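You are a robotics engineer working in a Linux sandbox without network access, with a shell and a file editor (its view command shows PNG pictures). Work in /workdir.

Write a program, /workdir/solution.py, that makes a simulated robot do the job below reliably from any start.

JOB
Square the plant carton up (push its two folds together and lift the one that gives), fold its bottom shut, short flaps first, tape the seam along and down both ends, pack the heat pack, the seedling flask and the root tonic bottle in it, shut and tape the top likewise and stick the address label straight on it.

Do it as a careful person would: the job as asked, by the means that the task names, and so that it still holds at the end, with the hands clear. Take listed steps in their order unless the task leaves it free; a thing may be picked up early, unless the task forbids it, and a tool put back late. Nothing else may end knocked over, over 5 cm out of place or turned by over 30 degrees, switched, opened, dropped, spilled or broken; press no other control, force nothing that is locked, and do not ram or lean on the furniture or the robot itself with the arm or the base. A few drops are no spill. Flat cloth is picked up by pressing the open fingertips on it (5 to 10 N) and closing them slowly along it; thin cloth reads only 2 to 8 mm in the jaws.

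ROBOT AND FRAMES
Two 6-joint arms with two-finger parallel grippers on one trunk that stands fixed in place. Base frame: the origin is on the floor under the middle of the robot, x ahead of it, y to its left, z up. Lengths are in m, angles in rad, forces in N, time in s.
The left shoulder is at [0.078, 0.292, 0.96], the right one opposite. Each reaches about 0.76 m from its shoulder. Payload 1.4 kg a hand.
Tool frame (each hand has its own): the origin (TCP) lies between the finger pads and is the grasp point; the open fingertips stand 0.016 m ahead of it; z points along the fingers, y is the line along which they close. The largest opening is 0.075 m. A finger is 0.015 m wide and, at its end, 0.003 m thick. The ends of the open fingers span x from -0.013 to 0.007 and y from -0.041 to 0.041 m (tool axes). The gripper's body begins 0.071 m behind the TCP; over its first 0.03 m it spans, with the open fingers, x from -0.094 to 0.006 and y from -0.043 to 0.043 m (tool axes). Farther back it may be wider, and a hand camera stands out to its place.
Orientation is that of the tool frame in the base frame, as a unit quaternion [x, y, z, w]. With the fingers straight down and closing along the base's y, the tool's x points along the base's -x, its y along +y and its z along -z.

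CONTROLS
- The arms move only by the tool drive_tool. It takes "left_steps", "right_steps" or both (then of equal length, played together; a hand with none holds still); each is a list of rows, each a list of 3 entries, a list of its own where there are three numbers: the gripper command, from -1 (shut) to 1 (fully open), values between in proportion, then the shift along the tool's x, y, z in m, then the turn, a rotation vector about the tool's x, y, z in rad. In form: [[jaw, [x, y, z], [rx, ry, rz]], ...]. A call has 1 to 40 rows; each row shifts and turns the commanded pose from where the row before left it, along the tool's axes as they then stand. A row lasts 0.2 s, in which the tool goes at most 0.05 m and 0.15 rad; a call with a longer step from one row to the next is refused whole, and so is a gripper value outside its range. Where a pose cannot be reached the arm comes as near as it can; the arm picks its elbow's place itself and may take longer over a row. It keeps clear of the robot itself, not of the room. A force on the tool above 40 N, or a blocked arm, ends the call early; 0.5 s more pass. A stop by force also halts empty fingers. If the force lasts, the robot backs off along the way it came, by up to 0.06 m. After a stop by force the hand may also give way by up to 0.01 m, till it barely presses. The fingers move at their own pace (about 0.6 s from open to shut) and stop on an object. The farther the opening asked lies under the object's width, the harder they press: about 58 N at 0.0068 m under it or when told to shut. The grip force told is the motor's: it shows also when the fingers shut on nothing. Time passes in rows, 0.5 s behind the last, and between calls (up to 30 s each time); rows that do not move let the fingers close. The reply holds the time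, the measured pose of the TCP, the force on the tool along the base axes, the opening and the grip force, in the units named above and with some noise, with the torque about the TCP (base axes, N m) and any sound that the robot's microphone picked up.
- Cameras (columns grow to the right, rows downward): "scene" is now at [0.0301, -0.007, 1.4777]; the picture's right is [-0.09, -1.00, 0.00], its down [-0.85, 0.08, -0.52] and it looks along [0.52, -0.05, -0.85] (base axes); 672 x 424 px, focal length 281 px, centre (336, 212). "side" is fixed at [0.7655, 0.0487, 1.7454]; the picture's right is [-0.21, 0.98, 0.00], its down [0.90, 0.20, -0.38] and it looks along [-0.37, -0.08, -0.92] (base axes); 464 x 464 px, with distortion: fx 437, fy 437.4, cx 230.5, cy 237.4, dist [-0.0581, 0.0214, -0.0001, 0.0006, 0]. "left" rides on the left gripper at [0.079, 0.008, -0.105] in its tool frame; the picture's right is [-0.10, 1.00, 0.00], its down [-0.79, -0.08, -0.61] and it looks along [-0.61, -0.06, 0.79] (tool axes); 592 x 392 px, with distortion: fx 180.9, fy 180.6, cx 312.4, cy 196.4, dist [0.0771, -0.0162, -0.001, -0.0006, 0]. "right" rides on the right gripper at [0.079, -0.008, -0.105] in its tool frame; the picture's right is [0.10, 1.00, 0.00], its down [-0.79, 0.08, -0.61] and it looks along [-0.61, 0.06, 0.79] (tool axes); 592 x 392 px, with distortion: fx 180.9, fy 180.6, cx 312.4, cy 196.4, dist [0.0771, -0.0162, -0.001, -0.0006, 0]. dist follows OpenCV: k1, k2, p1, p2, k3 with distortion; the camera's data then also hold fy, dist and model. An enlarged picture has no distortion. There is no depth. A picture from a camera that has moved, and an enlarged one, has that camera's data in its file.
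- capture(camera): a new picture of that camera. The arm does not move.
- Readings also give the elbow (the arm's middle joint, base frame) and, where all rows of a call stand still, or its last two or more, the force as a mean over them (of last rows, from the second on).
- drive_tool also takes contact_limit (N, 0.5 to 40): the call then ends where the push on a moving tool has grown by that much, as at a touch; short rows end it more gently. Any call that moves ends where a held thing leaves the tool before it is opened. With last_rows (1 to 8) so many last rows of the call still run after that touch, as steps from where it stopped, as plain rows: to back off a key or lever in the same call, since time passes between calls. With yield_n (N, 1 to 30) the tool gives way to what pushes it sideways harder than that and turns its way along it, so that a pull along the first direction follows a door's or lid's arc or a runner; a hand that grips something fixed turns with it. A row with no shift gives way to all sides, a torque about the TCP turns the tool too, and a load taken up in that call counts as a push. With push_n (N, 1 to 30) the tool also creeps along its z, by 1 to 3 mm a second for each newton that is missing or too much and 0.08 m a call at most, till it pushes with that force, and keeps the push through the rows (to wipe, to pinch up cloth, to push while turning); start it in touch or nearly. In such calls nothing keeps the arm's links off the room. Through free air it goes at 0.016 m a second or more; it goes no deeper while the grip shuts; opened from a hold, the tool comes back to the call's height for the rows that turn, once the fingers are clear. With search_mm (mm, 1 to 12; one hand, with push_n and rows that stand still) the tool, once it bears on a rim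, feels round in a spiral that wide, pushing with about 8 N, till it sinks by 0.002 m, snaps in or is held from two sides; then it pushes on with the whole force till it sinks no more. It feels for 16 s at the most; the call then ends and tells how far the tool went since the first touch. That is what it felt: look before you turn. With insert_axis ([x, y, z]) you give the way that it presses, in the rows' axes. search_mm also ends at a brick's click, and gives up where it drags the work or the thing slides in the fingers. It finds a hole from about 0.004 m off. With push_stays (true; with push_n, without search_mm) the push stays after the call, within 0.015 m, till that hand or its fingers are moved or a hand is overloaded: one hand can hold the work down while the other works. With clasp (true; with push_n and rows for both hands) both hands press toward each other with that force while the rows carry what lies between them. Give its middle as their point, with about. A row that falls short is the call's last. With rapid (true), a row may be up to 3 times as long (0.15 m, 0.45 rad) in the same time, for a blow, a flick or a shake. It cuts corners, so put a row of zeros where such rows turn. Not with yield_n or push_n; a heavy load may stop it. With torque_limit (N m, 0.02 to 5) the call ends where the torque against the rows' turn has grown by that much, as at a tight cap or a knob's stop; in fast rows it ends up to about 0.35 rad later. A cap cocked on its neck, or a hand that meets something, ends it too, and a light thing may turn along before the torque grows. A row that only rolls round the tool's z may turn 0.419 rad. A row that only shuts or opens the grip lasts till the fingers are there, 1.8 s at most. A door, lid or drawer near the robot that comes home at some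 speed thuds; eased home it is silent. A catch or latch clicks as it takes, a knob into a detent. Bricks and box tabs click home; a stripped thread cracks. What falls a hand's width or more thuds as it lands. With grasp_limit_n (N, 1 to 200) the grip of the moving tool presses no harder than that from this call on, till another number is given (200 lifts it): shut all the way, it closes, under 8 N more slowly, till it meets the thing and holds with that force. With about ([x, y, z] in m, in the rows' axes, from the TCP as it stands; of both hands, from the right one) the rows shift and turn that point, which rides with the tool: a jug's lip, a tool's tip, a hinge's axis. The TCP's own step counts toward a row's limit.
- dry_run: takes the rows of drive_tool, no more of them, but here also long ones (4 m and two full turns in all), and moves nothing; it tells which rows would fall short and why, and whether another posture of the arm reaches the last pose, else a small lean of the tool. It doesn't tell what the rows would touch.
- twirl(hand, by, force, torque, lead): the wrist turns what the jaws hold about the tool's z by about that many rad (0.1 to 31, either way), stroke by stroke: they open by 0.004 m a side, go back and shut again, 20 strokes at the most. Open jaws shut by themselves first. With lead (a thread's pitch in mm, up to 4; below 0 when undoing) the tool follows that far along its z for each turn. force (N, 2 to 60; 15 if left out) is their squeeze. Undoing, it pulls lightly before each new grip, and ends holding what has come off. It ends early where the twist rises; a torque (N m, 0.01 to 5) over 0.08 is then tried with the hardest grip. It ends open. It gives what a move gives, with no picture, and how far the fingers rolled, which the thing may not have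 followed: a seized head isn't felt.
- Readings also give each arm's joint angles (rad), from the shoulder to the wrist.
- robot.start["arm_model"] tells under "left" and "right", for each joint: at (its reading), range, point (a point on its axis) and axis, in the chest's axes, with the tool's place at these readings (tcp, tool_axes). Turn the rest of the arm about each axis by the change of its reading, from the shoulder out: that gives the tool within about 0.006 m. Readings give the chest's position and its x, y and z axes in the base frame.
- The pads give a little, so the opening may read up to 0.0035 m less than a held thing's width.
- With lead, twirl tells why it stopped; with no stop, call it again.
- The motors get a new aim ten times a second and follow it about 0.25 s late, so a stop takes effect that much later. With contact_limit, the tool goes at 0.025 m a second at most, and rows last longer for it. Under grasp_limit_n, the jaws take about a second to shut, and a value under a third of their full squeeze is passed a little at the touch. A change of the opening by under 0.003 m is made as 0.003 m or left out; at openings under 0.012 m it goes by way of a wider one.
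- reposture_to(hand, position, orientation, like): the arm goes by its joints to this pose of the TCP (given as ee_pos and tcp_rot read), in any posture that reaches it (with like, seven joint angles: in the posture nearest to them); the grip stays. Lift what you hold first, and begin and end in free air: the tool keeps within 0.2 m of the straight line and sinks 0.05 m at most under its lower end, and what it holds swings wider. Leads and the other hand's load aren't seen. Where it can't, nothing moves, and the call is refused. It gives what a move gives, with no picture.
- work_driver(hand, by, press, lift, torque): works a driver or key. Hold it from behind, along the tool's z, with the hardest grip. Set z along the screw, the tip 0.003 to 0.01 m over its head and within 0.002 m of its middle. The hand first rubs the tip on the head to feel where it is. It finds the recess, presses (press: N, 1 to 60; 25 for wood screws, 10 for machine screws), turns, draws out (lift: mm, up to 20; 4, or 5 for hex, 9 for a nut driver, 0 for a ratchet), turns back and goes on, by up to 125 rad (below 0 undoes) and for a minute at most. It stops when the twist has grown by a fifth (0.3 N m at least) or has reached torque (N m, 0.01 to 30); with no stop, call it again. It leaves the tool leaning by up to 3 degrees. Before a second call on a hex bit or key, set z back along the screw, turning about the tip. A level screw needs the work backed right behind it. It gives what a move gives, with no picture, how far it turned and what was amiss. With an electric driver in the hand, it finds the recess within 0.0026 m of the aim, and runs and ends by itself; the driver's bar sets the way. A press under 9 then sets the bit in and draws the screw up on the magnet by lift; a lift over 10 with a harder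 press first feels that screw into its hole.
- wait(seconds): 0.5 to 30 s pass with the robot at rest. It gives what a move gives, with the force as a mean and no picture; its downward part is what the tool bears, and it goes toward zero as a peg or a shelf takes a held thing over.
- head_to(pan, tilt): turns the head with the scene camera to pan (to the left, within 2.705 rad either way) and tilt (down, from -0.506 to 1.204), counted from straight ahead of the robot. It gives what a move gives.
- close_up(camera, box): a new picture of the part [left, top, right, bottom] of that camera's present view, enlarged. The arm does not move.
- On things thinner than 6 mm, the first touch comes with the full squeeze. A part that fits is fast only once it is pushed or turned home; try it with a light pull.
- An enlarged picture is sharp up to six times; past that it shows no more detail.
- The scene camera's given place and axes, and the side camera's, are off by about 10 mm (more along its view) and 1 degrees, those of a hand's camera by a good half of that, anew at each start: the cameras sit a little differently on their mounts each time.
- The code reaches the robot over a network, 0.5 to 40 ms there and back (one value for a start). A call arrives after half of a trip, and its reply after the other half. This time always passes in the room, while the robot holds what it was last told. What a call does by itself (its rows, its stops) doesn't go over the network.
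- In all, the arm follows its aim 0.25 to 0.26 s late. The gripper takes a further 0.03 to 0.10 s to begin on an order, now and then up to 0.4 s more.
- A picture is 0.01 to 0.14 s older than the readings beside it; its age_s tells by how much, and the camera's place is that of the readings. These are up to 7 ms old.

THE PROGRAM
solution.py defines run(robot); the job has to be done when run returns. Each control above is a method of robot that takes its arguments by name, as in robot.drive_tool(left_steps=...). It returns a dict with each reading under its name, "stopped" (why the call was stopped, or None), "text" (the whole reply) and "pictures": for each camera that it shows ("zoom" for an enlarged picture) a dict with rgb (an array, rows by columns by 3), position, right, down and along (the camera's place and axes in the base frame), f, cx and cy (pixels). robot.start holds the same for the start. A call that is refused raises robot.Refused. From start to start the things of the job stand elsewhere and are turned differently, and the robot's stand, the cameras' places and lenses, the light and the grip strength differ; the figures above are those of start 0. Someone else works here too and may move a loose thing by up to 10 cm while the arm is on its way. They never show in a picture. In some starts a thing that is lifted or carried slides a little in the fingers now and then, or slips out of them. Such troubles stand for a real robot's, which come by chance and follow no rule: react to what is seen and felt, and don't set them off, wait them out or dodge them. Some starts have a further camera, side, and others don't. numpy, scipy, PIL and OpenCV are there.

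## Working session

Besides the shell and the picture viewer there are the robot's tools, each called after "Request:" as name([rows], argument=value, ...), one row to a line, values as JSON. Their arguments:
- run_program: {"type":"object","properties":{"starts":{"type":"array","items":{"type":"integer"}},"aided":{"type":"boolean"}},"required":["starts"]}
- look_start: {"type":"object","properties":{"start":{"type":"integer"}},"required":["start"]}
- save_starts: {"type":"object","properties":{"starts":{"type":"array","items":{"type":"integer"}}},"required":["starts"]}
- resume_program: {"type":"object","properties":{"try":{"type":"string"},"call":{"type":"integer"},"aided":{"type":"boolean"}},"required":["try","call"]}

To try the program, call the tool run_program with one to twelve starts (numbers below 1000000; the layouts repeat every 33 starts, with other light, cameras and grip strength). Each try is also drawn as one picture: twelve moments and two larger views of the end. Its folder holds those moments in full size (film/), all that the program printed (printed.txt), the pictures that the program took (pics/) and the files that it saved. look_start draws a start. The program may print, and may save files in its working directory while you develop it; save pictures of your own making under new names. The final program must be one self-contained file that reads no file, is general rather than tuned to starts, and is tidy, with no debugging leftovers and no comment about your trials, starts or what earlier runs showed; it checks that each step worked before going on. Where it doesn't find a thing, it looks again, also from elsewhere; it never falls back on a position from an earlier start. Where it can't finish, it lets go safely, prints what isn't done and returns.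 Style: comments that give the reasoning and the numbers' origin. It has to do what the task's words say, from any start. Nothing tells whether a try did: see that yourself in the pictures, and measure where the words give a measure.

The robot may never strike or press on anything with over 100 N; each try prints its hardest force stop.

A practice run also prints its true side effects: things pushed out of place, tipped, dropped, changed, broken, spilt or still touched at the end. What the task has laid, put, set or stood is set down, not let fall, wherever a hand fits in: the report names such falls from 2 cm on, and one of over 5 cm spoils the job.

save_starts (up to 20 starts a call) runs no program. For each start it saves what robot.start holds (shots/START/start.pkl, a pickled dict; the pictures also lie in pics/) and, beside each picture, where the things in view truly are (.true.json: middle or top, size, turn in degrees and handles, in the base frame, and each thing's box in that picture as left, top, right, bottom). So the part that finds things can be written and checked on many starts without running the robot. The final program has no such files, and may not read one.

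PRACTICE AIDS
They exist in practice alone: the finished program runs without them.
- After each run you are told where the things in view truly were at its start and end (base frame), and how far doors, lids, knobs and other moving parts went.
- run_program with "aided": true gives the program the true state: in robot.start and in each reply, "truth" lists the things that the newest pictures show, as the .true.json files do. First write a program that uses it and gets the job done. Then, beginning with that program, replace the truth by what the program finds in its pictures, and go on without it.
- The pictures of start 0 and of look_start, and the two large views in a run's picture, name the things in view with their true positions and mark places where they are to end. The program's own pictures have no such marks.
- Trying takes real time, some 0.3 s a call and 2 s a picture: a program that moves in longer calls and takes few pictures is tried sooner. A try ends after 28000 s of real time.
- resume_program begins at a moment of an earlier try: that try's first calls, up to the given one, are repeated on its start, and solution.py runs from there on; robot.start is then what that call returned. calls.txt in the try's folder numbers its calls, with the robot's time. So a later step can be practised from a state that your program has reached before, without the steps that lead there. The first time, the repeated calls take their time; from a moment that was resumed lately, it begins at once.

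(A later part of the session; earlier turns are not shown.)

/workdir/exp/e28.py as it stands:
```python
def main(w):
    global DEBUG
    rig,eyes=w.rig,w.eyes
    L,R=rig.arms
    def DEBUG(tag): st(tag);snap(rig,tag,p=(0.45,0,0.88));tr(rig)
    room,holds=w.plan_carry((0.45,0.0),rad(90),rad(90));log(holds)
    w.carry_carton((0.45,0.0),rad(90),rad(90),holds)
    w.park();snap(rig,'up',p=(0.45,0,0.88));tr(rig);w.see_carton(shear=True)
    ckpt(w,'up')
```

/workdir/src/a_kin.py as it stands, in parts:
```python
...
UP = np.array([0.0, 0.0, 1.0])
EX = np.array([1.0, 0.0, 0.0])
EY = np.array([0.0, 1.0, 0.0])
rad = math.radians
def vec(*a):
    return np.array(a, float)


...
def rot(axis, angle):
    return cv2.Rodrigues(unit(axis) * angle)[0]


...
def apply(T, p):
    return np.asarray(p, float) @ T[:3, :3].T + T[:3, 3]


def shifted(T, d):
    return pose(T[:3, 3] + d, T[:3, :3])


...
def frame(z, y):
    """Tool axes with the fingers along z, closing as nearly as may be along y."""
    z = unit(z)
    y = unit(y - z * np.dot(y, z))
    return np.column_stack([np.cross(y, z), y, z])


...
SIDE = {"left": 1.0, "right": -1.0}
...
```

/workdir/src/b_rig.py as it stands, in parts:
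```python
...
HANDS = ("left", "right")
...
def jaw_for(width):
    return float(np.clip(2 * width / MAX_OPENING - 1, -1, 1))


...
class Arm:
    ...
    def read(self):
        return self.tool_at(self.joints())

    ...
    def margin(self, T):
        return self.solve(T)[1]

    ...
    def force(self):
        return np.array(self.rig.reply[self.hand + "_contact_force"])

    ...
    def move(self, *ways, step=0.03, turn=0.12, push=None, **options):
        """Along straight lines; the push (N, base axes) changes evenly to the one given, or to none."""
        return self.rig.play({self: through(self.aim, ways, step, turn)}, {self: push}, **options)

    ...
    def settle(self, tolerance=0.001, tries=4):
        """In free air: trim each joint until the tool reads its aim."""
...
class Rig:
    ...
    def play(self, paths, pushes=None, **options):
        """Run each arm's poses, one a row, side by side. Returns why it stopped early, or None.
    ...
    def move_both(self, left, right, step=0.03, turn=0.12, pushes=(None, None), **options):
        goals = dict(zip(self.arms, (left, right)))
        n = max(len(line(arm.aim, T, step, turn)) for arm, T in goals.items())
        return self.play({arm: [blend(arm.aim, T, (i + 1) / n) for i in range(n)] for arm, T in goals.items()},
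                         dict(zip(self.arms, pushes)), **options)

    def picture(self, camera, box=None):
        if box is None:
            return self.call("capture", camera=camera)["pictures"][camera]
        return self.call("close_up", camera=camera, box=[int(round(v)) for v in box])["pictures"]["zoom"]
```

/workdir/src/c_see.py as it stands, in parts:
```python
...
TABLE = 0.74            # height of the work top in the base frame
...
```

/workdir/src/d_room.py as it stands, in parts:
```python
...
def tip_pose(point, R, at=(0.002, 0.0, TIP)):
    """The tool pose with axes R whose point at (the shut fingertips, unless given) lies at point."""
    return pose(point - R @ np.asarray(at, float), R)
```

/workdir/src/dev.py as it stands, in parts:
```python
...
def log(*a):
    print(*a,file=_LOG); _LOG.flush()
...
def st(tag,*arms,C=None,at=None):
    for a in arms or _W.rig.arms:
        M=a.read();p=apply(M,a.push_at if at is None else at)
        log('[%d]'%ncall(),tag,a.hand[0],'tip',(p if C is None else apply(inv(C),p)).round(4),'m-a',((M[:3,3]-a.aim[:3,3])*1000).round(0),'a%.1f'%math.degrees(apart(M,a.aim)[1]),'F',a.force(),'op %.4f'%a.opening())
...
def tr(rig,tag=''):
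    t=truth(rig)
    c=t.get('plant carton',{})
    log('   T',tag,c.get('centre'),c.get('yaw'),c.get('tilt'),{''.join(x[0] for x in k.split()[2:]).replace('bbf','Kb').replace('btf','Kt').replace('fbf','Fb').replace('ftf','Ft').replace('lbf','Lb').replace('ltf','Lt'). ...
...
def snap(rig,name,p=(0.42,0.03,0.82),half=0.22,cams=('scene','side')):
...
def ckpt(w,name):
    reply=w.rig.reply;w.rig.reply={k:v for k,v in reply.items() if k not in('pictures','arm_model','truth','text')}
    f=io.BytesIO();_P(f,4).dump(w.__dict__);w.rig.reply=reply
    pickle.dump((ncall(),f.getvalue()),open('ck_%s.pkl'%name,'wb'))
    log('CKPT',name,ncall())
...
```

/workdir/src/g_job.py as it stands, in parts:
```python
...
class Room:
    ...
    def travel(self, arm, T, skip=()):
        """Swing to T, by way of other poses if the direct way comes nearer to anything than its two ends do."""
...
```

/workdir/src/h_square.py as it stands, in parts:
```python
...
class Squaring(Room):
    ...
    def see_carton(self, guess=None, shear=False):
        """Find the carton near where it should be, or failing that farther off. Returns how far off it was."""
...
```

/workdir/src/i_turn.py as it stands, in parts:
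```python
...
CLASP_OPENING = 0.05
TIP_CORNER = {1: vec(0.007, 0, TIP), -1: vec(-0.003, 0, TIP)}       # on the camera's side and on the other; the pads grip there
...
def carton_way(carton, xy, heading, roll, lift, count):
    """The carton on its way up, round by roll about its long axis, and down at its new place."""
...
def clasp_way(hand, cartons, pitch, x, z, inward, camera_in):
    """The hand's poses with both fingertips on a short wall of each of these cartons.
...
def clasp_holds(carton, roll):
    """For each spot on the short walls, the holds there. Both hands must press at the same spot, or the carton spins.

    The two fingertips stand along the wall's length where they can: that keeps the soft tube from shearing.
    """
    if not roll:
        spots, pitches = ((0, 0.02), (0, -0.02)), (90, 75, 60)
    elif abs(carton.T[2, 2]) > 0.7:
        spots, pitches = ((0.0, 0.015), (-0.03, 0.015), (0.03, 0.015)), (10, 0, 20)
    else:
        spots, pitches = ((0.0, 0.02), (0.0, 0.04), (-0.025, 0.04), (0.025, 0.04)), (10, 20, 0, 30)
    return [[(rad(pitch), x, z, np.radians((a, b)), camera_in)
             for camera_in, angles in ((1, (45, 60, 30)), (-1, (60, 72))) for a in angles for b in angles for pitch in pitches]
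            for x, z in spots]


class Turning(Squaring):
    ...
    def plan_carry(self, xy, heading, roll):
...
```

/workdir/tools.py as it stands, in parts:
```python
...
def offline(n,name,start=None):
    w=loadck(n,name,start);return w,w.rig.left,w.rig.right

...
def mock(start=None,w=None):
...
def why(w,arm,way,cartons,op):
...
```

```bash
cd /workdir; R=$(./last); cut -c1-130 $R/log.txt
```

```text
--- 1 45 0.05 [np.float64(0.005333304059658412), np.float64(0.005036922626457311)]
[159] up l tip [0.5083 0.1185 0.8708] m-a [-1. -3. -7.] a1.1 F [ 1.5  6.4 -3.9] op 0.0496
[159] up r tip [ 0.5132 -0.1055  0.8435] m-a [ -6.  -0. -34.] a7.7 F [ 2.6 -6.4 -0.6] op 0.0500
   T  [0.508, 0.005, 0.753] -86.0 6 {'Kb': -1.2, 'Kt': 0.0, 'bw': 85.1, 'Fb': 0.0, 'Lb': 0.3, 'Lt': 0.0, 'lw': 94.9, 'Rb': 1.2, 'R
[164] carton False [0.5221 0.0071 0.8185] 88.56231481127767 fill 0.956 off 0.0132
--- 1 30 0.05 [np.float64(0.00811075472874232), np.float64(0.0008354049928493805)]
[174] up l tip [0.51   0.1176 0.8726] m-a [-2. -3. -6.] a0.9 F [ 3.6  5.5 -7.4] op 0.0496
[174] up r tip [ 0.5312 -0.1053  0.8787] m-a [-1.  1.  0.] a0.3 F [ 4.7 -5.6 -5. ] op 0.0500
   T  [0.514, 0.004, 0.753] -84.0 6 {'Kb': -1.1, 'Kt': 0.0, 'bw': 85.0, 'Fb': 0.0, 'Lb': 0.3, 'Lt': 0.0, 'lw': 95.0, 'Rb': 1.2, 'R
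[179] carton False [0.5252 0.0059 0.8185] 88.92041343323444 fill 0.961 off 0.0069
--- 1 60 0.05 [np.float64(0.010672157576651102), np.float64(-0.015399474023078395)]
[189] up l tip [0.509  0.1136 0.8711] m-a [-3. -5. -7.] a1.5 F [ 0.3  5.4 -4.1] op 0.0496
[189] up r tip [ 0.5497 -0.1062  0.8672] m-a [ 10.   1. -11.] a4.0 F [ 7.6 -8.9 -0.2] op 0.0493
   T  [0.511, -0.003, 0.755] -82.0 5 {'Kb': -1.1, 'Kt': 0.0, 'bw': 85.1, 'Fb': 0.1, 'Lb': 0.3, 'Lt': 0.0, 'lw': 94.9, 'Rb': 1.2, '
[194] carton False [0.5287 0.0032 0.8185] 91.4271037869318 fill 0.955 off 0.0080
--- 1 75 0.05 [np.float64(0.012436211719822452), np.float64(-0.022243069344272018)]
[204] up l tip [0.5161 0.1121 0.8726] m-a [-1. -4. -6.] a1.1 F [ 1.   6.  -4.9] op 0.0496
[204] up r tip [ 0.5497 -0.1089  0.8688] m-a [ 8.  1. -9.] a4.3 F [ 5.1 -8.4  3.7] op 0.0490
   T  [0.522, -0.003, 0.755] -80.0 6 {'Kb': -1.1, 'Kt': 0.0, 'bw': 84.5, 'Fb': 0.4, 'Lb': 0.3, 'Lt': 0.0, 'lw': 95.5, 'Rb': 1.2, '
[209] carton False [ 0.5342 -0.0018  0.8184] 87.12992032345062 fill 0.954 off 0.0200
--- -1 60 0.05 [np.float64(0.016724852686403252), np.float64(0.010418990907582453)]
[217] up l tip [0.5138 0.1099 0.8712] m-a [-1. -0. -7.] a1.3 F [ 2.2  6.7 -4.9] op 0.0496
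[217] up r tip [ 0.5515 -0.1135  0.8687] m-a [ -2.   0. -10.] a1.8 F [ 5.8 -6.7 -7.5] op 0.0500
   T  [0.522, -0.005, 0.763] -81.0 1 {'Kb': -1.1, 'Kt': 0.0, 'bw': 90.9, 'Fb': 0.4, 'Lb': 0.3, 'Lt': 0.0, 'lw': 89.1, 'Rb': 1.2, '
[222] carton False [ 0.5361 -0.0023  0.8185] 88.92041343323444 fill 0.960 off 0.0050
--- -1 75 0.05 [np.float64(0.016180161169558567), np.float64(0.00025132224367069994)]
Traceback (most recent call last):
  File "solution.py", line 1531, in run
    try: main(w)
         ~~~~^^^
  File "solution.py", line 1565, in main
    if first or a is R: w.travel(a,shifted(P[a],0.015*SIDE[a.hand]*u+0.02*UP))
                        ~~~~~~~~^^^^^^^^^^^^^^^^^^^^^^^^^^^^^^^^^^^^^^^^^^^^^^
  File "solution.py", line 993, in travel
    raise Failed("the %s arm cannot reach where it has to go" % arm.hand)
<run_path>.Failed: the right arm cannot reach where it has to go
```

```bash
cd /workdir
sed -i 's/for camera_in, angles in ((1, (45, 60, 30)), (-1, (60, 72)))/for camera_in, angles in ((-1, (60, 70, 80)),)/' src/i_turn.py
cat > /tmp/t.py <<'E'
exec(open('tools.py').read())
w,L,R=offline(41,'square')
mock(w=w)
for xy in ((0.45,0.0),(0.42,0.0),(0.48,0.0)):
    NOTES.clear();room,holds=w.plan_carry(xy,rad(90),rad(90));print(xy,room,holds,NOTES)
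    states=carton_way(w.carton,xy,rad(90),rad(90),0.02,4)
    for a,h in zip((L,R),holds): print(why(w,a,clasp_way(a.hand,states,*h),states,0.05))
E
python3 /tmp/t.py
```

```text
(0.45, 0.0) 0.014690807272368274 ((0.3490658503988659, -0.025, 0.04, array([1.0472, 1.2217]), -1), (0.3490658503988659, -0.025, 0.04, array([1.0472, 1.2217]), -1)) ['carry 12 0 0.0', 'carry 1 1 0.011', 'carry 5 5 0.015']
c56 15 | c56 15 | c56 21 | c56 28 | q4 15 | q4 23
c66 18 | c66 18 | c66 24 | c66 30 | q4 24 | q4 32
(0.42, 0.0) 0.014024299252643676 ((0.3490658503988659, 0.0, 0.04, array([1.0472, 1.0472]), -1), (0.3490658503988659, 0.0, 0.04, array([1.0472, 1.0472]), -1)) ['carry 3 0 0.0', 'carry 1 1 0.014']
flask 14 | c56 14 | c56 14 | c56 14 | c56 14 | c56 14
c71 17 | c71 17 | c71 17 | c71 17 | c71 17 | c71 17
(0.48, 0.0) 0.010347215579724407 ((0.3490658503988659, -0.025, 0.04, array([1.0472, 1.3963]), -1), (0.3490658503988659, -0.025, 0.04, array([1.0472, 1.3963]), -1)) ['carry 12 0 0.0', 'carry 9 12 0.007', 'carry 9 9 0.01', 'carry 4 9 0.006']
c56 15 | c56 15 | c56 28 | q5 32 | q4 10 | flask 11
c66 18 | c66 18 | c66 30 | q5 33 | q5 16 | label 11
```

```bash
cd /workdir; ./mk exp/e28.py 41 square
```

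```text
resume try runs/041_start17 call 148
```

Request:
resume_program(try="runs/041_start17", call=148, aided=true)

```text
start 17: the program ran to its end; ended at 332 s after 28 calls; force stops 0; side effects: none; picture: runs/046_start17/film.png
truly, at the start (base frame, m): plant carton middle [0.467, 0.049, 0.742], turned -86.0 degrees; heat pack middle [0.593, 0.217, 0.751], turned 60.0 degrees; plant carton inside top [0.418, 0.046, 0.818], turned -86.0 degrees; seedling flask middle [0.442, 0.234, 0.779], turned 173.0 degrees; root tonic bottle middle [0.711, 0.214, 0.781], turned 143.0 degrees; address label middle [0.585, -0.263, 0.815], turned -128.0 degrees; plant carton back bottom flap middle [0.383, -0.106, 0.751], turned to 0.0 degrees (shut 90.0, open 0.0); plant carton front bottom flap middle [0.374, 0.044, 0.742], turned to 0.0 degrees (shut 90.0, open 0.0); plant carton left bottom flap middle [0.375, 0.079, 0.748], turned to 0.0 degrees (shut 90.0, open 0.0); plant carton back wall middle [0.477, -0.1, 0.751], turned to 178.0 degrees (shut 90.0, open 0.0); plant carton left wall middle [0.465, 0.085, 0.748], turned to 2.0 degrees (shut 90.0, open 0.0); plant carton back top flap middle [0.57, -0.094, 0.751], turned to 0.0 degrees (shut 90.0, open 0.0); plant carton front top flap middle [0.561, 0.055, 0.742], turned to 0.0 degrees (shut 90.0, open 0.0); plant carton left top flap middle [0.555, 0.09, 0.748], turned to 0.0 degrees (shut 90.0, open 0.0); green tape gun middle [0.517, 0.37, 0.769], turned 1.0 degrees
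truly, at the end (base frame, m): plant carton middle [0.474, 0.025, 0.742], turned -90.0 degrees; heat pack middle [0.593, 0.226, 0.751], turned 62.0 degrees; seedling flask middle [0.442, 0.234, 0.779], turned 173.0 degrees; root tonic bottle middle [0.711, 0.214, 0.781], turned 143.0 degrees; address label middle [0.585, -0.263, 0.815], turned -128.0 degrees; pot deck middle [0.518, -0.595, 0.754], turned -2.0 degrees; parts block middle [0.408, -0.82, 0.748], turned -90.0 degrees; green tape gun middle [0.517, 0.37, 0.769], turned 1.0 degrees; level float middle [0.408, -0.863, 0.789], turned -90.0 degrees
truly, parts that move: plant carton back bottom flap turns from 90 (shut) to 0 (open) degrees: 0 at the start, -1.2 to 0 on the way, -0.8 at the end; plant carton front bottom flap turns from 90 (shut) to 0 (open) degrees: 0 at the start, 0 to 1.1 on the way, 1.1 at the end; plant carton left bottom flap turns from 90 (shut) to 0 (open) degrees: 0 at the start, 0 to 0.3 on the way, 0.3 at the end; plant carton back wall turns from 90 (shut) to 0 (open) degrees: 178 at the start, 88.3 to 178 on the way, 113.3 at the end; plant carton left wall turns from 90 (shut) to 0 (open) degrees: 2 at the start, 2 to 91.7 on the way, 66.7 at the end; plant carton back top flap turns from 90 (shut) to 0 (open) degrees: 0 at the start, 0 to 0.1 on the way, 0.1 at the end; plant carton front top flap turns from 90 (shut) to 0 (open) degrees: 0 at the start, 0 to 0 on the way, 0 at the end; plant carton left top flap turns from 90 (shut) to 0 (open) degrees: 0 at the start, 0 to 0 on the way, 0 at the end
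EXC                                ~~~~~~~~~~~~^^^^^^^^^^^^
  File "solution.py", line 1120, in see_carton
    raise Failed("the carton is not to be seen")
<run_path>.Failed: the carton is not to be seen
```

```bash
cd /workdir; R=$(./last); cut -c1-150 $R/log.txt; ./mont 2 600 $R/s_*.png
```

```text
[148] carry 12 0 0.00020117100761654454
[148] carry 1 1 0.010545417240226625
[148] carry 5 5 0.014690807272368274
((0.3490658503988659, -0.025, 0.04, array([1.0472, 1.2217]), -1), (0.3490658503988659, -0.025, 0.04, array([1.0472, 1.2217]), -1))
[159] clasped l tip [0.4859 0.1207 0.8599] m-a [1. 0. 1.] a0.4 F [-0.2  7.7  0.8] op 0.0496
[159] clasped r tip [ 0.496  -0.1065  0.8606] m-a [ 2. -0.  2.] a0.3 F [-0.9 -9.6  1.4] op 0.0500
   T  [0.507, 0.005, 0.742] -88.0 0 {'Kb': -1.2, 'Kt': 0.0, 'bw': 89.9, 'Fb': 0.0, 'Lb': 0.3, 'Lt': 0.0, 'lw': 90.2, 'Rb': 1.2, 'Rt': -0.0, 'rw': 90.1
[162] mid l tip [0.4785 0.0946 0.9656] m-a [-11. -23.   6.] a5.1 F [-1.   1.   0.9] op 0.0496
[162] mid r tip [ 0.4825 -0.0844  0.9671] m-a [-12.  24.   8.] a5.1 F [-6.1  1.3 -1.2] op 0.0500
   T  [0.471, 0.027, 0.742] -88.0 0 {'Kb': -0.8, 'Kt': 0.1, 'bw': 98.0, 'Fb': 1.1, 'Lb': 0.3, 'Lt': 0.0, 'lw': 82.0, 'Rb': 1.2, 'Rt': -0.0, 'rw': 82.0
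[165] turned l tip [0.4884 0.0913 0.9251] m-a [ -1. -22.   8.] a3.7 F [8.2 1.3 0.1] op 0.0496
[165] turned r tip [ 0.4844 -0.091   0.9261] m-a [-5. 22.  9.] a3.6 F [ 0.5 -0.5  0.5] op 0.0500
   T  [0.471, 0.027, 0.742] -88.0 0 {'Kb': -0.8, 'Kt': 0.1, 'bw': 98.0, 'Fb': 1.1, 'Lb': 0.3, 'Lt': 0.0, 'lw': 82.0, 'Rb': 1.2, 'Rt': -0.0, 'rw': 82.0
   T  [0.474, 0.025, 0.742] -90.0 0 {}
[175] carton False [ 0.425  -0.0295  0.871 ] 66.00210162800151 fill 0.886 off 0.0496
[176] carton True [ 0.425 -0.032  0.871] 66.00210162800151 fill 0.883 off 0.0538
Traceback (most recent call last):
  File "solution.py", line 1531, in run
    try: main(w)
         ~~~~^^^
  File "solution.py", line 1560, in main
    w.park();snap(rig,'up',p=(0.45,0,0.88));tr(rig);w.see_carton(shear=True)
                                                    ~~~~~~~~~~~~^^^^^^^^^^^^
  File "solution.py", line 1120, in see_carton
    raise Failed("the carton is not to be seen")
<run_path>.Failed: the carton is not to be seen
```

View /tmp/a.png

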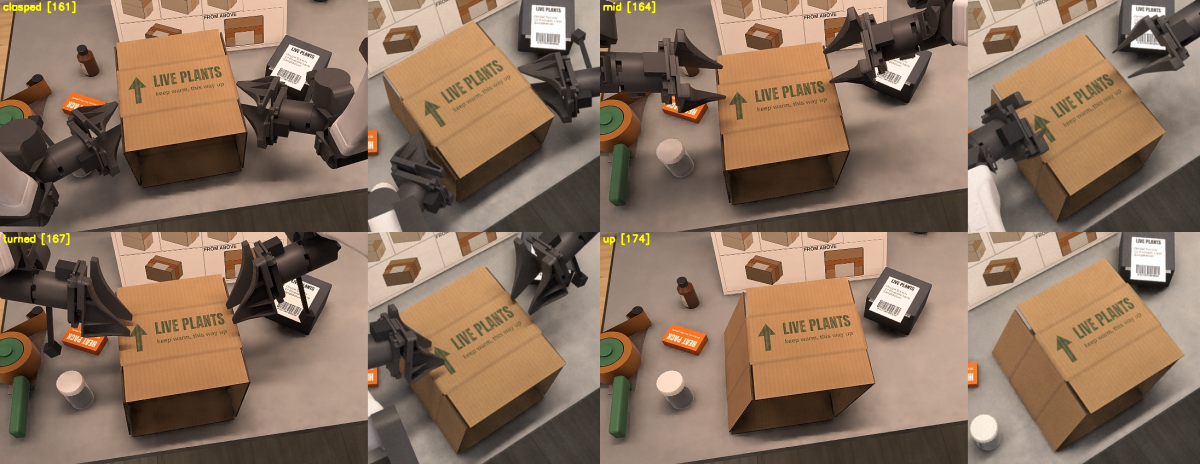

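```bash
cd /workdir; cat > exp/e30.py <<'E'
def main(w):
    rig,eyes=w.rig,w.eyes
    L,R=arms=rig.arms
    hold=(rad(20),-0.025,0.04,np.radians((60,70)),-1)
    way=carton_way(w.carton,(0.45,0),rad(90),rad(90),0.02,25)
    paths={a:clasp_way(a.hand,way,*hold) for a in arms}
    def go(steps, force, away=0.0):
        return rig.play({arm: [shifted(paths[arm][i], away * SIDE[arm.hand] * way[i].T[:3, 0]) for i in steps] for arm in arms},
                             {arm: [-force * SIDE[arm.hand] * way[i].T[:3, 0] for i in steps] for arm in arms})
    for arm in arms:
        arm.jaw, arm.push_at = jaw_for(CLASP_OPENING), TIP_CORNER[hold[-1]]
        w.travel(arm, shifted(paths[arm][0], 0.015 * SIDE[arm.hand] * way[0].T[:3, 0] + 0.02 * UP))
    go([0, 0], 0, 0.008)
    for arm in arms: arm.settle(0.002)
    go([0,0],0);ckpt(w,'near');go([0,0],7)
    for i in range(1,14):
        go([i],7);st('s%d'%i)
        if i%3==1: snap(rig,'s%d'%i,cams=HANDS+('scene',),p=(0.45,0,0.88))
        else: rig.picture('scene')
        tr(rig,'want z %.3f'%apply(way[i].T,(0,-0.0765,0))[2])
E
./mk exp/e30.py 41 square
```

```text
resume try runs/041_start17 call 148
```

Request:
resume_program(try="runs/041_start17", call=148, aided=true)

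```text
start 17: the program ran to its end; ended at 316 s after 42 calls; force stops 0; side effects: none; picture: runs/047_start17/film.png
truly, at the start (base frame, m): plant carton middle [0.467, 0.049, 0.742], turned -86.0 degrees; heat pack middle [0.593, 0.217, 0.751], turned 60.0 degrees; plant carton inside top [0.418, 0.046, 0.818], turned -86.0 degrees; seedling flask middle [0.442, 0.234, 0.779], turned 173.0 degrees; root tonic bottle middle [0.711, 0.214, 0.781], turned 143.0 degrees; address label middle [0.585, -0.263, 0.815], turned -128.0 degrees; plant carton back bottom flap middle [0.383, -0.106, 0.751], turned to 0.0 degrees (shut 90.0, open 0.0); plant carton front bottom flap middle [0.374, 0.044, 0.742], turned to 0.0 degrees (shut 90.0, open 0.0); plant carton left bottom flap middle [0.375, 0.079, 0.748], turned to 0.0 degrees (shut 90.0, open 0.0); plant carton back wall middle [0.477, -0.1, 0.751], turned to 178.0 degrees (shut 90.0, open 0.0); plant carton left wall middle [0.465, 0.085, 0.748], turned to 2.0 degrees (shut 90.0, open 0.0); plant carton back top flap middle [0.57, -0.094, 0.751], turned to 0.0 degrees (shut 90.0, open 0.0); plant carton front top flap middle [0.561, 0.055, 0.742], turned to 0.0 degrees (shut 90.0, open 0.0); plant carton left top flap middle [0.555, 0.09, 0.748], turned to 0.0 degrees (shut 90.0, open 0.0); green tape gun middle [0.517, 0.37, 0.769], turned 1.0 degrees
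truly, at the end (base frame, m): plant carton middle [0.471, 0.007, 0.742], turned -87.0 degrees; heat pack middle [0.593, 0.226, 0.751], turned 62.0 degrees; seedling flask middle [0.442, 0.234, 0.779], turned 173.0 degrees; root tonic bottle middle [0.711, 0.214, 0.781], turned 143.0 degrees; address label middle [0.585, -0.263, 0.815], turned -128.0 degrees; plant carton back wall middle [0.472, 0.004, 0.895], turned to 91.6 degrees (shut 90.0, open 0.0); plant carton left wall middle [0.466, 0.117, 0.819], turned to 88.4 degrees (shut 90.0, open 0.0); plant carton right wall middle [0.477, -0.106, 0.819], turned to 88.4 degrees (shut 90.0, open 0.0); plant carton back top flap middle [0.565, 0.008, 0.895], turned to 0.1 degrees (shut 90.0, open 0.0); plant carton back bottom flap middle [0.378, -0.001, 0.896], turned to -0.6 degrees (shut 90.0, open 0.0); plant carton left top flap middle [0.556, 0.121, 0.819], turned to 0.0 degrees (shut 90.0, open 0.0); plant carton right bottom flap middle [0.387, -0.11, 0.818], turned to 1.2 degrees (shut 90.0, open 0.0); plant carton left bottom flap middle [0.376, 0.113, 0.819], turned to 0.3 degrees (shut 90.0, open 0.0); plant carton right top flap middle [0.567, -0.102, 0.818], turned to -0.0 degrees (shut 90.0, open 0.0); plant carton front bottom flap middle [0.378, 0.003, 0.742], turned to 1.0 degrees (shut 90.0, open 0.0); label feeder middle [0.605, -0.279, 0.777], turned -128.0 degrees
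truly, parts that move: plant carton back bottom flap turns from 90 (shut) to 0 (open) degrees: 0 at the start, -1.2 to 0 on the way, -0.6 at the end; plant carton front bottom flap turns from 90 (shut) to 0 (open) degrees: 0 at the start, 0 to 1 on the way, 1 at the end; plant carton left bottom flap turns from 90 (shut) to 0 (open) degrees: 0 at the start, 0 to 0.3 on the way, 0.3 at the end; plant carton back wall turns from 90 (shut) to 0 (open) degrees: 178 at the start, 88.3 to 178 on the way, 91.6 at the end; plant carton left wall turns from 90 (shut) to 0 (open) degrees: 2 at the start, 2 to 91.7 on the way, 88.4 at the end; plant carton back top flap turns from 90 (shut) to 0 (open) degrees: 0 at the start, 0 to 0.1 on the way, 0.1 at the end; plant carton front top flap turns from 90 (shut) to 0 (open) degrees: 0 at the start, 0 to 1.1 on the way, 1.1 at the end; plant carton left top flap turns from 90 (shut) to 0 (open) degrees: 0 at the start, 0 to 0 on the way, 0 at the end
```

```bash
cd /workdir; R=$(./last); sed "s/{'Kb.*'lw'//" $R/log.txt | cut -c1-100; ./mont 1 1000 $R/s_*.png
```

```text
CKPT near 153
[155] s1 l tip [0.4835 0.1199 0.8709] m-a [-1. -1. -7.] a1.6 F [ 1.1  5.4 -5.7] op 0.0496
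[155] s1 r tip [ 0.4924 -0.1072  0.8721] m-a [-2. -1. -6.] a1.2 F [ 4.2 -6.7 -5.2] op 0.0500
   T want z 0.762 [0.501, 0.005, 0.753] -88.0 2 : 89.9, 'Rb': 1.2, 'Rt': -0.0, 'rw': 89.9}
[159] s2 l tip [0.4847 0.1208 0.8796] m-a [-0.  0. -9.] a1.7 F [-1.3  5.6 -5.4] op 0.0496
[159] s2 r tip [ 0.4924 -0.1068  0.8829] m-a [-2. -0. -6.] a1.1 F [-1.3 -5.2 -6.5] op 0.0500
   T want z 0.771 [0.494, 0.005, 0.762] -88.0 5 : 89.5, 'Rb': 1.2, 'Rt': -0.0, 'rw': 89.5}
[161] s3 l tip [0.4859 0.1209 0.8901] m-a [ 1.  0. -9.] a1.7 F [-1.7  4.3 -5.7] op 0.0496
[161] s3 r tip [ 0.4929 -0.1066  0.8928] m-a [-1. -0. -6.] a1.3 F [-0.8 -4.6 -7.5] op 0.0500
   T want z 0.780 [0.486, 0.004, 0.772] -88.0 9 : 89.8, 'Rb': 1.2, 'Rt': -0.0, 'rw': 89.8}
[163] s4 l tip [0.487  0.1208 0.899 ] m-a [  1.   1. -10.] a1.7 F [ 1.1  6.3 -6.1] op 0.0496
[163] s4 r tip [ 0.4936 -0.1066  0.9028] m-a [-1.  0. -6.] a1.2 F [ 0.4 -5.2 -4.4] op 0.0500
   T want z 0.790 [0.48, 0.003, 0.781] -89.0 13 : 89.6, 'Rb': 1.2, 'Rt': -0.0, 'rw': 89.6}
[167] s5 l tip [0.4874 0.1204 0.9078] m-a [  1.   0. -11.] a1.7 F [-2.2  5.1 -4.6] op 0.0496
[167] s5 r tip [ 0.4922 -0.1072  0.9125] m-a [-2. -0. -6.] a1.2 F [-1.2 -3.8 -6.2] op 0.0500
   T want z 0.800 [0.471, 0.002, 0.791] -89.0 17 : 89.8, 'Rb': 1.2, 'Rt': -0.0, 'rw': 89.8}
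[169] s6 l tip [0.4787 0.0999 0.933 ] m-a [ -7. -20.   4.] a4.3 F [-1.4 -0.5 -2.5] op 0.0496
[169] s6 r tip [ 0.481  -0.0879  0.9325] m-a [-12.  19.   3.] a5.0 F [-4.1 -0.1 -2.4] op 0.0500
   T want z 0.810 [0.471, 0.007, 0.742] -87.0 0 : 88.4, 'Rb': 1.2, 'Rt': -0.0, 'rw': 88.4}
[171] s7 l tip [0.4763 0.0963 0.9426] m-a [ -9. -23.   4.] a5.4 F [-1.3 -1.7 -3.5] op 0.0496
[171] s7 r tip [ 0.48   -0.0857  0.9421] m-a [-13.  21.   3.] a5.4 F [-1.6  1.1 -4.8] op 0.0500
   T want z 0.821 [0.471, 0.007, 0.742] -87.0 0 : 88.4, 'Rb': 1.2, 'Rt': -0.0, 'rw': 88.4}
[175] s8 l tip [0.4755 0.0951 0.9506] m-a [-11. -24.   3.] a5.7 F [ 0.9 -1.4 -2. ] op 0.0496
[175] s8 r tip [ 0.4803 -0.0852  0.9517] m-a [-13.  22.   4.] a5.5 F [-1.7  0.1 -3.2] op 0.0500
   T want z 0.832 [0.471, 0.007, 0.742] -87.0 0 : 88.4, 'Rb': 1.2, 'Rt': -0.0, 'rw': 88.4}
[177] s9 l tip [0.476  0.0951 0.9608] m-a [-11. -24.   4.] a5.3 F [-1.8 -0.9 -1.4] op 0.0496
[177] s9 r tip [ 0.4815 -0.0849  0.9618] m-a [-12.  23.   5.] a5.5 F [-1.8  1.4 -4.5] op 0.0500
   T want z 0.843 [0.471, 0.007, 0.742] -87.0 0 : 88.4, 'Rb': 1.2, 'Rt': -0.0, 'rw': 88.4}
[179] s10 l tip [0.4774 0.0955 0.9673] m-a [-10. -23.   7.] a5.4 F [-6.5 -1.1 -0.9] op 0.0496
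[179] s10 r tip [ 0.4817 -0.0835  0.9699] m-a [-12.  24.   9.] a5.6 F [-6.1  1.   0.5] op 0.0500
   T want z 0.849 [0.471, 0.007, 0.742] -87.0 0 : 88.4, 'Rb': 1.2, 'Rt': -0.0, 'rw': 88.4}
[183] s11 l tip [0.4781 0.0953 0.965 ] m-a [-10. -23.   5.] a5.3 F [-1.9 -2.7 -1.6] op 0.0496
[183] s11 r tip [ 0.4818 -0.0839  0.9668] m-a [-12.  24.   6.] a5.2 F [-7.7  2.  -1.5] op 0.0500
   T want z 0.852 [0.471, 0.007, 0.742] -87.0 0 : 88.4, 'Rb': 1.2, 'Rt': -0.0, 'rw': 88.4}
[185] s12 l tip [0.4783 0.0949 0.9659] m-a [-10. -23.   6.] a5.3 F [-8.9 -3.2 -1.5] op 0.0496
[185] s12 r tip [ 0.4817 -0.0843  0.9671] m-a [-12.  24.   7.] a5.2 F [-5.   2.3 -1.7] op 0.0500
   T want z 0.855 [0.471, 0.007, 0.742] -87.0 0 : 88.4, 'Rb': 1.2, 'Rt': -0.0, 'rw': 88.4}
[187] s13 l tip [0.4801 0.095  0.9656] m-a [ -9. -23.   6.] a5.1 F [-5.7 -2.3 -1.4] op 0.0496
[187] s13 r tip [ 0.4827 -0.0848  0.9673] m-a [-12.  24.   8.] a5.1 F [-5.3  1.  -1. ] op 0.0500
   T want z 0.859 [0.471, 0.007, 0.742] -87.0 0 : 88.4, 'Rb': 1.2, 'Rt': -0.0, 'rw': 88.4}
```

View /tmp/a.png

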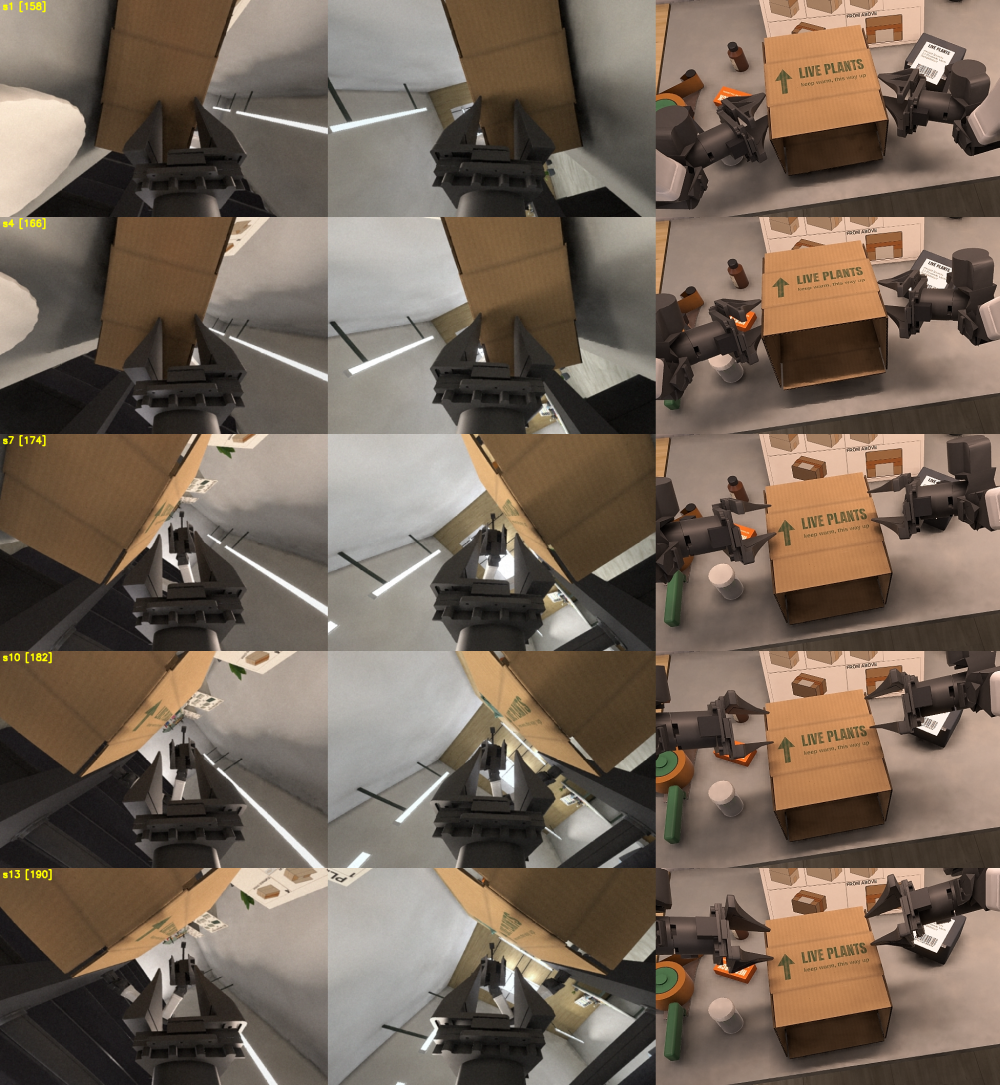

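```bash
cd /workdir; cat > exp/e30.py <<'E'
def main(w):
    rig,eyes=w.rig,w.eyes
    L,R=arms=rig.arms
    hold=(rad(20),-0.0,0.03,np.radians((65,65)),-1)
    hold=(rad(20),-0.025,0.04,np.radians((60,60)),-1)
    for k in range(2):
        c=w.carton;u=c.T[:3,0]
        P={a:clasp_way(a.hand,[c]*4,*hold)[0] for a in arms}
        def go(z,f,away=0): rig.move_both(*(shifted(P[a],z*UP+away*SIDE[a.hand]*u) for a in arms),pushes=[-f*SIDE[a.hand]*u for a in arms],step=0.01)
        go(0,0,0.008)
        for a in arms: a.settle(0.002)
        go(0,0);go(0,7);go(0,7)
        for z in (0.04,0.05,0.06,0.07,0.09,0.11):
            go(z,7);st('z%.2f'%z);rig.picture('scene');tr(rig)
            if (L.read()-R.read())[1,3]<0.23: break
        else: go(0,7)
        go(0.1 if (L.read()-R.read())[1,3]<0.23 else 0,0,0.02);go(0,0,0.02)
        w.see_carton(shear=True)
E
./mk exp/e30.py 47 near
```

```text
resume try runs/047_start17 call 153
```

Request:
resume_program(try="runs/047_start17", call=153, aided=true)

```text
start 17: the program ran to its end; ended at 336 s after 46 calls; force stops 0; side effects: none; picture: runs/048_start17/film.png
truly, at the start (base frame, m): plant carton middle [0.467, 0.049, 0.742], turned -86.0 degrees; heat pack middle [0.593, 0.217, 0.751], turned 60.0 degrees; plant carton inside top [0.418, 0.046, 0.818], turned -86.0 degrees; seedling flask middle [0.442, 0.234, 0.779], turned 173.0 degrees; root tonic bottle middle [0.711, 0.214, 0.781], turned 143.0 degrees; address label middle [0.585, -0.263, 0.815], turned -128.0 degrees; plant carton back bottom flap middle [0.383, -0.106, 0.751], turned to 0.0 degrees (shut 90.0, open 0.0); plant carton front bottom flap middle [0.374, 0.044, 0.742], turned to 0.0 degrees (shut 90.0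, open 0.0); plant carton left bottom flap middle [0.375, 0.079, 0.748], turned to 0.0 degrees (shut 90.0, open 0.0); plant carton back wall middle [0.477, -0.1, 0.751], turned to 178.0 degrees (shut 90.0, open 0.0); plant carton left wall middle [0.465, 0.085, 0.748], turned to 2.0 degrees (shut 90.0, open 0.0); plant carton back top flap middle [0.57, -0.094, 0.751], turned to 0.0 degrees (shut 90.0, open 0.0); plant carton front top flap middle [0.561, 0.055, 0.742], turned to 0.0 degrees (shut 90.0, open 0.0); plant carton left top flap middle [0.555, 0.09, 0.748], turned to 0.0 degrees (shut 90.0, open 0.0); green tape gun middle [0.517, 0.37, 0.769], turned 1.0 degrees
truly, at the end (base frame, m): plant carton middle [0.505, 0.004, 0.742], turned -89.0 degrees; heat pack middle [0.593, 0.226, 0.751], turned 62.0 degrees; seedling flask middle [0.442, 0.234, 0.779], turned 173.0 degrees; root tonic bottle middle [0.711, 0.214, 0.781], turned 143.0 degrees; address label middle [0.585, -0.263, 0.815], turned -128.0 degrees; plant carton right wall middle [0.507, -0.107, 0.819], turned to 90.3 degrees (shut 90.0, open 0.0); plant carton left wall middle [0.502, 0.117, 0.819], turned to 90.3 degrees (shut 90.0, open 0.0); plant carton left bottom flap middle [0.412, 0.115, 0.819], turned to 0.3 degrees (shut 90.0, open 0.0); plant carton right bottom flap middle [0.417, -0.108, 0.819], turned to 1.2 degrees (shut 90.0, open 0.0); plant carton right top flap middle [0.597, -0.105, 0.819], turned to -0.0 degrees (shut 90.0, open 0.0); plant carton left top flap middle [0.592, 0.119, 0.819], turned to 0.0 degrees (shut 90.0, open 0.0); plant carton back wall middle [0.504, 0.005, 0.895], turned to 89.7 degrees (shut 90.0, open 0.0); plant carton back bottom flap middle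 [0.411, 0.003, 0.896], turned to -1.1 degrees (shut 90.0, open 0.0); plant carton back top flap middle [0.598, 0.007, 0.895], turned to 0.0 degrees (shut 90.0, open 0.0); plant carton front bottom flap middle [0.411, 0.002, 0.742], turned to 0.1 degrees (shut 90.0, open 0.0); label feeder middle [0.605, -0.279, 0.777], turned -128.0 degrees
truly, parts that move: plant carton back bottom flap turns from 90 (shut) to 0 (open) degrees: 0 at the start, -1.2 to 0 on the way, -1.1 at the end; plant carton front bottom flap turns from 90 (shut) to 0 (open) degrees: 0 at the start, 0 to 0.1 on the way, 0.1 at the end; plant carton left bottom flap turns from 90 (shut) to 0 (open) degrees: 0 at the start, 0 to 0.3 on the way, 0.3 at the end; plant carton back wall turns from 90 (shut) to 0 (open) degrees: 178 at the start, 88.3 to 178 on the way, 89.7 at the end; plant carton left wall turns from 90 (shut) to 0 (open) degrees: 2 at the start, 2 to 91.7 on the way, 90.3 at the end; plant carton back top flap turns from 90 (shut) to 0 (open) degrees: 0 at the start, 0 to 0 on the way, 0 at the end; plant carton front top flap turns from 90 (shut) to 0 (open) degrees: 0 at the start, 0 to 0 on the way, 0 at the end; plant carton left top flap turns from 90 (shut) to 0 (open) degrees: 0 at the start, 0 to 0 on the way, 0 at the end
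```

```bash
cd /workdir; R=$(./last); sed "s/{'Kb.*'lw'//" $R/log.txt | cut -c1-100; tail -5 $R/calls.txt | cut -c1-200
```

```text
[160] z0.04 l tip [0.4842 0.1218 0.8929] m-a [-0.  1. -5.] a0.7 F [ 3.5  6.2 -8.7] op 0.0496
[160] z0.04 r tip [ 0.4923 -0.106   0.8928] m-a [-2.  0. -5.] a1.2 F [ 3.5 -6.8 -5.1] op 0.0500
   T  [0.501, 0.006, 0.773] -88.0 2 : 89.1, 'Rb': 1.2, 'Rt': -0.0, 'rw': 89.1}
[162] z0.05 l tip [0.4835 0.1216 0.9023] m-a [-1.  1. -6.] a1.1 F [ 3.   6.2 -7.8] op 0.0496
[162] z0.05 r tip [ 0.4922 -0.1059  0.9012] m-a [-2.  0. -7.] a1.4 F [-0.1 -7.1 -2. ] op 0.0500
   T  [0.499, 0.006, 0.782] -88.0 2 : 89.0, 'Rb': 1.2, 'Rt': -0.0, 'rw': 89.0}
[164] z0.06 l tip [0.4845 0.1214 0.9108] m-a [-0.  1. -7.] a1.5 F [-1.5  6.4 -6.7] op 0.0496
[164] z0.06 r tip [ 0.4938 -0.1059  0.9114] m-a [-1.  0. -7.] a1.4 F [-3.  -7.6 -2.3] op 0.0500
   T  [0.5, 0.006, 0.791] -87.0 2 : 88.4, 'Rb': 1.2, 'Rt': -0.0, 'rw': 88.4}
[166] z0.07 l tip [0.4846 0.1213 0.9205] m-a [-0.  1. -8.] a1.3 F [-0.3  7.5 -4.7] op 0.0496
[166] z0.07 r tip [ 0.4946 -0.1058  0.9219] m-a [-0.  0. -6.] a1.3 F [ 3.9 -6.4 -6.1] op 0.0500
   T  [0.501, 0.007, 0.801] -87.0 2 : 88.3, 'Rb': 1.2, 'Rt': -0.0, 'rw': 88.3}
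[168] z0.09 l tip [0.4849 0.1212 0.9396] m-a [ 0.  0. -9.] a1.6 F [-0.9  7.6 -5.7] op 0.0496
[168] z0.09 r tip [ 0.4944 -0.1057  0.9419] m-a [-0.  0. -6.] a1.2 F [ 3.  -6.8 -5.8] op 0.0500
   T  [0.5, 0.007, 0.82] -87.0 3 : 87.9, 'Rb': 1.2, 'Rt': -0.0, 'rw': 87.9}
[170] z0.11 l tip [0.4848 0.1212 0.9586] m-a [  0.   0. -10.] a1.6 F [-0.5  8.1 -5.3] op 0.0496
[170] z0.11 r tip [ 0.4941 -0.106   0.9623] m-a [-1.  0. -6.] a1.1 F [ 0.7 -5.9 -6.8] op 0.0500
   T  [0.5, 0.007, 0.84] -87.0 3 : 87.7, 'Rb': 1.2, 'Rt': -0.0, 'rw': 87.7}
[175] carton False [0.5139 0.0077 0.8185] 89.99470929910474 fill 0.957 off 0.0032
[184] z0.04 l tip [0.4842 0.1211 0.8902] m-a [-1.  1. -8.] a1.3 F [ 2.9  6.3 -7.4] op 0.0496
[184] z0.04 r tip [ 0.4928 -0.1063  0.8924] m-a [-1.  0. -6.] a1.5 F [ 3.3 -5.6 -5.2] op 0.0500
   T  [0.5, 0.005, 0.771] -88.0 2 : 89.0, 'Rb': 1.2, 'Rt': -0.0, 'rw': 89.0}
[186] z0.05 l tip [0.4839 0.1209 0.8991] m-a [-1.  1. -9.] a1.9 F [ 3.4  6.2 -8.1] op 0.0496
[186] z0.05 r tip [ 0.4926 -0.1066  0.9008] m-a [-1.  0. -7.] a1.7 F [ 0.  -6.9 -4.9] op 0.0500
   T  [0.499, 0.005, 0.78] -88.0 2 : 89.1, 'Rb': 1.2, 'Rt': -0.0, 'rw': 89.1}
[188] z0.06 l tip [0.4842 0.1208 0.9095] m-a [-0.  1. -9.] a1.8 F [-2.9  6.8 -5. ] op 0.0496
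[188] z0.06 r tip [ 0.4946 -0.1066  0.9124] m-a [ 1.  0. -6.] a1.7 F [-0.7 -7.1 -5.3] op 0.0500
   T  [0.5, 0.006, 0.791] -88.0 2 : 88.7, 'Rb': 1.2, 'Rt': -0.0, 'rw': 88.7}
[190] z0.07 l tip [0.4848 0.1212 0.92  ] m-a [-0.  1. -8.] a1.9 F [ 2.6  7.1 -7.1] op 0.0496
[190] z0.07 r tip [ 0.4952 -0.1062  0.9229] m-a [ 2.  0. -5.] a1.5 F [-0.2 -6.  -3.8] op 0.0500
   T  [0.501, 0.006, 0.801] -88.0 2 : 88.7, 'Rb': 1.2, 'Rt': -0.0, 'rw': 88.7}
[192] z0.09 l tip [0.4848 0.1209 0.9387] m-a [ -0.   1. -10.] a1.9 F [-1.3  7.6 -5.5] op 0.0496
[192] z0.09 r tip [ 0.4942 -0.1063  0.9425] m-a [ 1.  0. -6.] a1.4 F [-0.3 -6.4 -7.3] op 0.0500
   T  [0.5, 0.006, 0.82] -88.0 2 : 88.6, 'Rb': 1.2, 'Rt': -0.0, 'rw': 88.6}
[194] z0.11 l tip [0.4843 0.121  0.9586] m-a [ -0.   1. -10.] a1.9 F [ 0.   6.9 -6.7] op 0.0496
[194] z0.11 r tip [ 0.4944 -0.1063  0.9631] m-a [ 1.  0. -5.] a1.2 F [ 4.4 -6.9 -4.6] op 0.0500
   T  [0.5, 0.006, 0.84] -88.0 2 : 88.3, 'Rb': 1.2, 'Rt': -0.0, 'rw': 88.3}
[199] carton False [0.5127 0.0077 0.8185] 89.99470929910474 fill 0.957 off 0.0024
195 331.1 s capture
196 333.9 s drive_tool
197 334.8 s drive_tool
198 335.6 s drive_tool
199 335.6 s close_up
```

```bash
cd /workdir; cat > exp/e31.py <<'E'
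def main(w):
    rig,eyes=w.rig,w.eyes
    L,R=arms=rig.arms
    p=vec(0.40,-0.27,TABLE)
    for op in (0.05,0.0):
      R.jaw=jaw_for(op)
      first=True
      for th in (-42,-36,-33,-30,-27,-24,-18,-10,0,10,18,24,30,37,45):
        Rm=rot(EX,0)@rot(UP,rad(90))@frame(-UP,EY)@rot(EY,rad(th))
        # th>0: which corner is low
        at=TIP_CORNER[1] if Rm[2,0]<0 else TIP_CORNER[-1]
        T=tip_pose(p,Rm,at)
        if R.margin(T)<0.05: log(th,'no');continue
        R.push_at=at
        if first: w.travel(R,shifted(T,0.04*UP));first=False
        R.move(shifted(T,0.012*UP));R.settle(0.002)
        R.move(T,step=0.006);R.move(T,push=-10*UP)
        a=apply(R.read(),at)
        R.move(shifted(T,0.035*Rm[:,1]),push=-10*UP,step=0.009)
        b=apply(R.read(),at);M=R.read()
        log('op',op,'th',th,'low corner',1 if Rm[2,0]<0 else -1,'true lean %.1f xtilt %.1f'%(math.degrees(math.asin(-M[2,0])),math.degrees(math.asin(M[2,1]))),'z %.1f'%((a[2]-TABLE)*1000),'moved %.1f'%((b-a)@Rm[:,1]*1000),R.force())
        R.move(shifted(R.aim,0.015*UP))
E
./mk exp/e31.py 41 square
```

```text
resume try runs/041_start17 call 148
```

Request:
resume_program(try="runs/041_start17", call=148, aided=true)

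```text
start 17: the program ran to its end; ended at 461 s after 178 calls; force stops 0; side effects: none; picture: runs/049_start17/film.png
truly, at the start (base frame, m): plant carton middle [0.467, 0.049, 0.742], turned -86.0 degrees; heat pack middle [0.593, 0.217, 0.751], turned 60.0 degrees; plant carton inside top [0.418, 0.046, 0.818], turned -86.0 degrees; seedling flask middle [0.442, 0.234, 0.779], turned 173.0 degrees; root tonic bottle middle [0.711, 0.214, 0.781], turned 143.0 degrees; address label middle [0.585, -0.263, 0.815], turned -128.0 degrees; plant carton back bottom flap middle [0.383, -0.106, 0.751], turned to 0.0 degrees (shut 90.0, open 0.0); plant carton front bottom flap middle [0.374, 0.044, 0.742], turned to 0.0 degrees (shut 90.0, open 0.0); plant carton left bottom flap middle [0.375, 0.079, 0.748], turned to 0.0 degrees (shut 90.0, open 0.0); plant carton back wall middle [0.477, -0.1, 0.751], turned to 178.0 degrees (shut 90.0, open 0.0); plant carton left wall middle [0.465, 0.085, 0.748], turned to 2.0 degrees (shut 90.0, open 0.0); plant carton back top flap middle [0.57, -0.094, 0.751], turned to 0.0 degrees (shut 90.0, open 0.0); plant carton front top flap middle [0.561, 0.055, 0.742], turned to 0.0 degrees (shut 90.0, open 0.0); plant carton left top flap middle [0.555, 0.09, 0.748], turned to 0.0 degrees (shut 90.0, open 0.0); green tape gun middle [0.517, 0.37, 0.769], turned 1.0 degrees
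truly, at the end (base frame, m): plant carton middle [0.522, 0.061, 0.742], turned -96.0 degrees; heat pack middle [0.593, 0.226, 0.751], turned 62.0 degrees; seedling flask middle [0.442, 0.234, 0.779], turned 173.0 degrees; root tonic bottle middle [0.711, 0.214, 0.781], turned 143.0 degrees; address label middle [0.585, -0.263, 0.815], turned -128.0 degrees; plant carton right bottom flap middle [0.422, -0.038, 0.818], turned to 1.3 degrees (shut 90.0, open 0.0); label feeder middle [0.605, -0.279, 0.777], turned -128.0 degrees; plant carton right wall middle [0.511, -0.048, 0.819], turned to 91.7 degrees (shut 90.0, open 0.0); plant carton right top flap middle [0.601, -0.057, 0.819], turned to -0.0 degrees (shut 90.0, open 0.0); plant carton front bottom flap middle [0.429, 0.071, 0.742], turned to 0.0 degrees (shut 90.0, open 0.0); plant carton back bottom flap middle [0.429, 0.075, 0.896], turned to -1.1 degrees (shut 90.0, open 0.0); pot deck middle [0.518, -0.595, 0.754], turned -2.0 degrees; plant carton back wall middle [0.523, 0.066, 0.895], turned to 88.3 degrees (shut 90.0, open 0.0); green tape gun middle [0.517, 0.37, 0.769], turned 1.0 degrees; plant carton back top flap middle [0.616, 0.056, 0.895], turned to 0.0 degrees (shut 90.0, open 0.0); plant carton left bottom flap middle [0.444, 0.184, 0.819], turned to 0.3 degrees (shut 90.0, open 0.0)
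truly, parts that move: plant carton back bottom flap turns from 90 (shut) to 0 (open) degrees: 0 at the start, -1.2 to 0 on the way, -1.1 at the end; plant carton front bottom flap turns from 90 (shut) to 0 (open) degrees: 0 at the start, 0 to 0 on the way, 0 at the end; plant carton left bottom flap turns from 90 (shut) to 0 (open) degrees: 0 at the start, 0 to 0.3 on the way, 0.3 at the end; plant carton back wall turns from 90 (shut) to 0 (open) degrees: 178 at the start, 85.2 to 178 on the way, 88.3 at the end; plant carton left wall turns from 90 (shut) to 0 (open) degrees: 2 at the start, 2 to 93.4 on the way, 93.4 at the end; plant carton back top flap turns from 90 (shut) to 0 (open) degrees: 0 at the start, 0 to 0 on the way, 0 at the end; plant carton front top flap turns from 90 (shut) to 0 (open) degrees: 0 at the start, 0 to 0 on the way, 0 at the end; plant carton left top flap turns from 90 (shut) to 0 (open) degrees: 0 at the start, 0 to 0 on the way, 0 at the end
```

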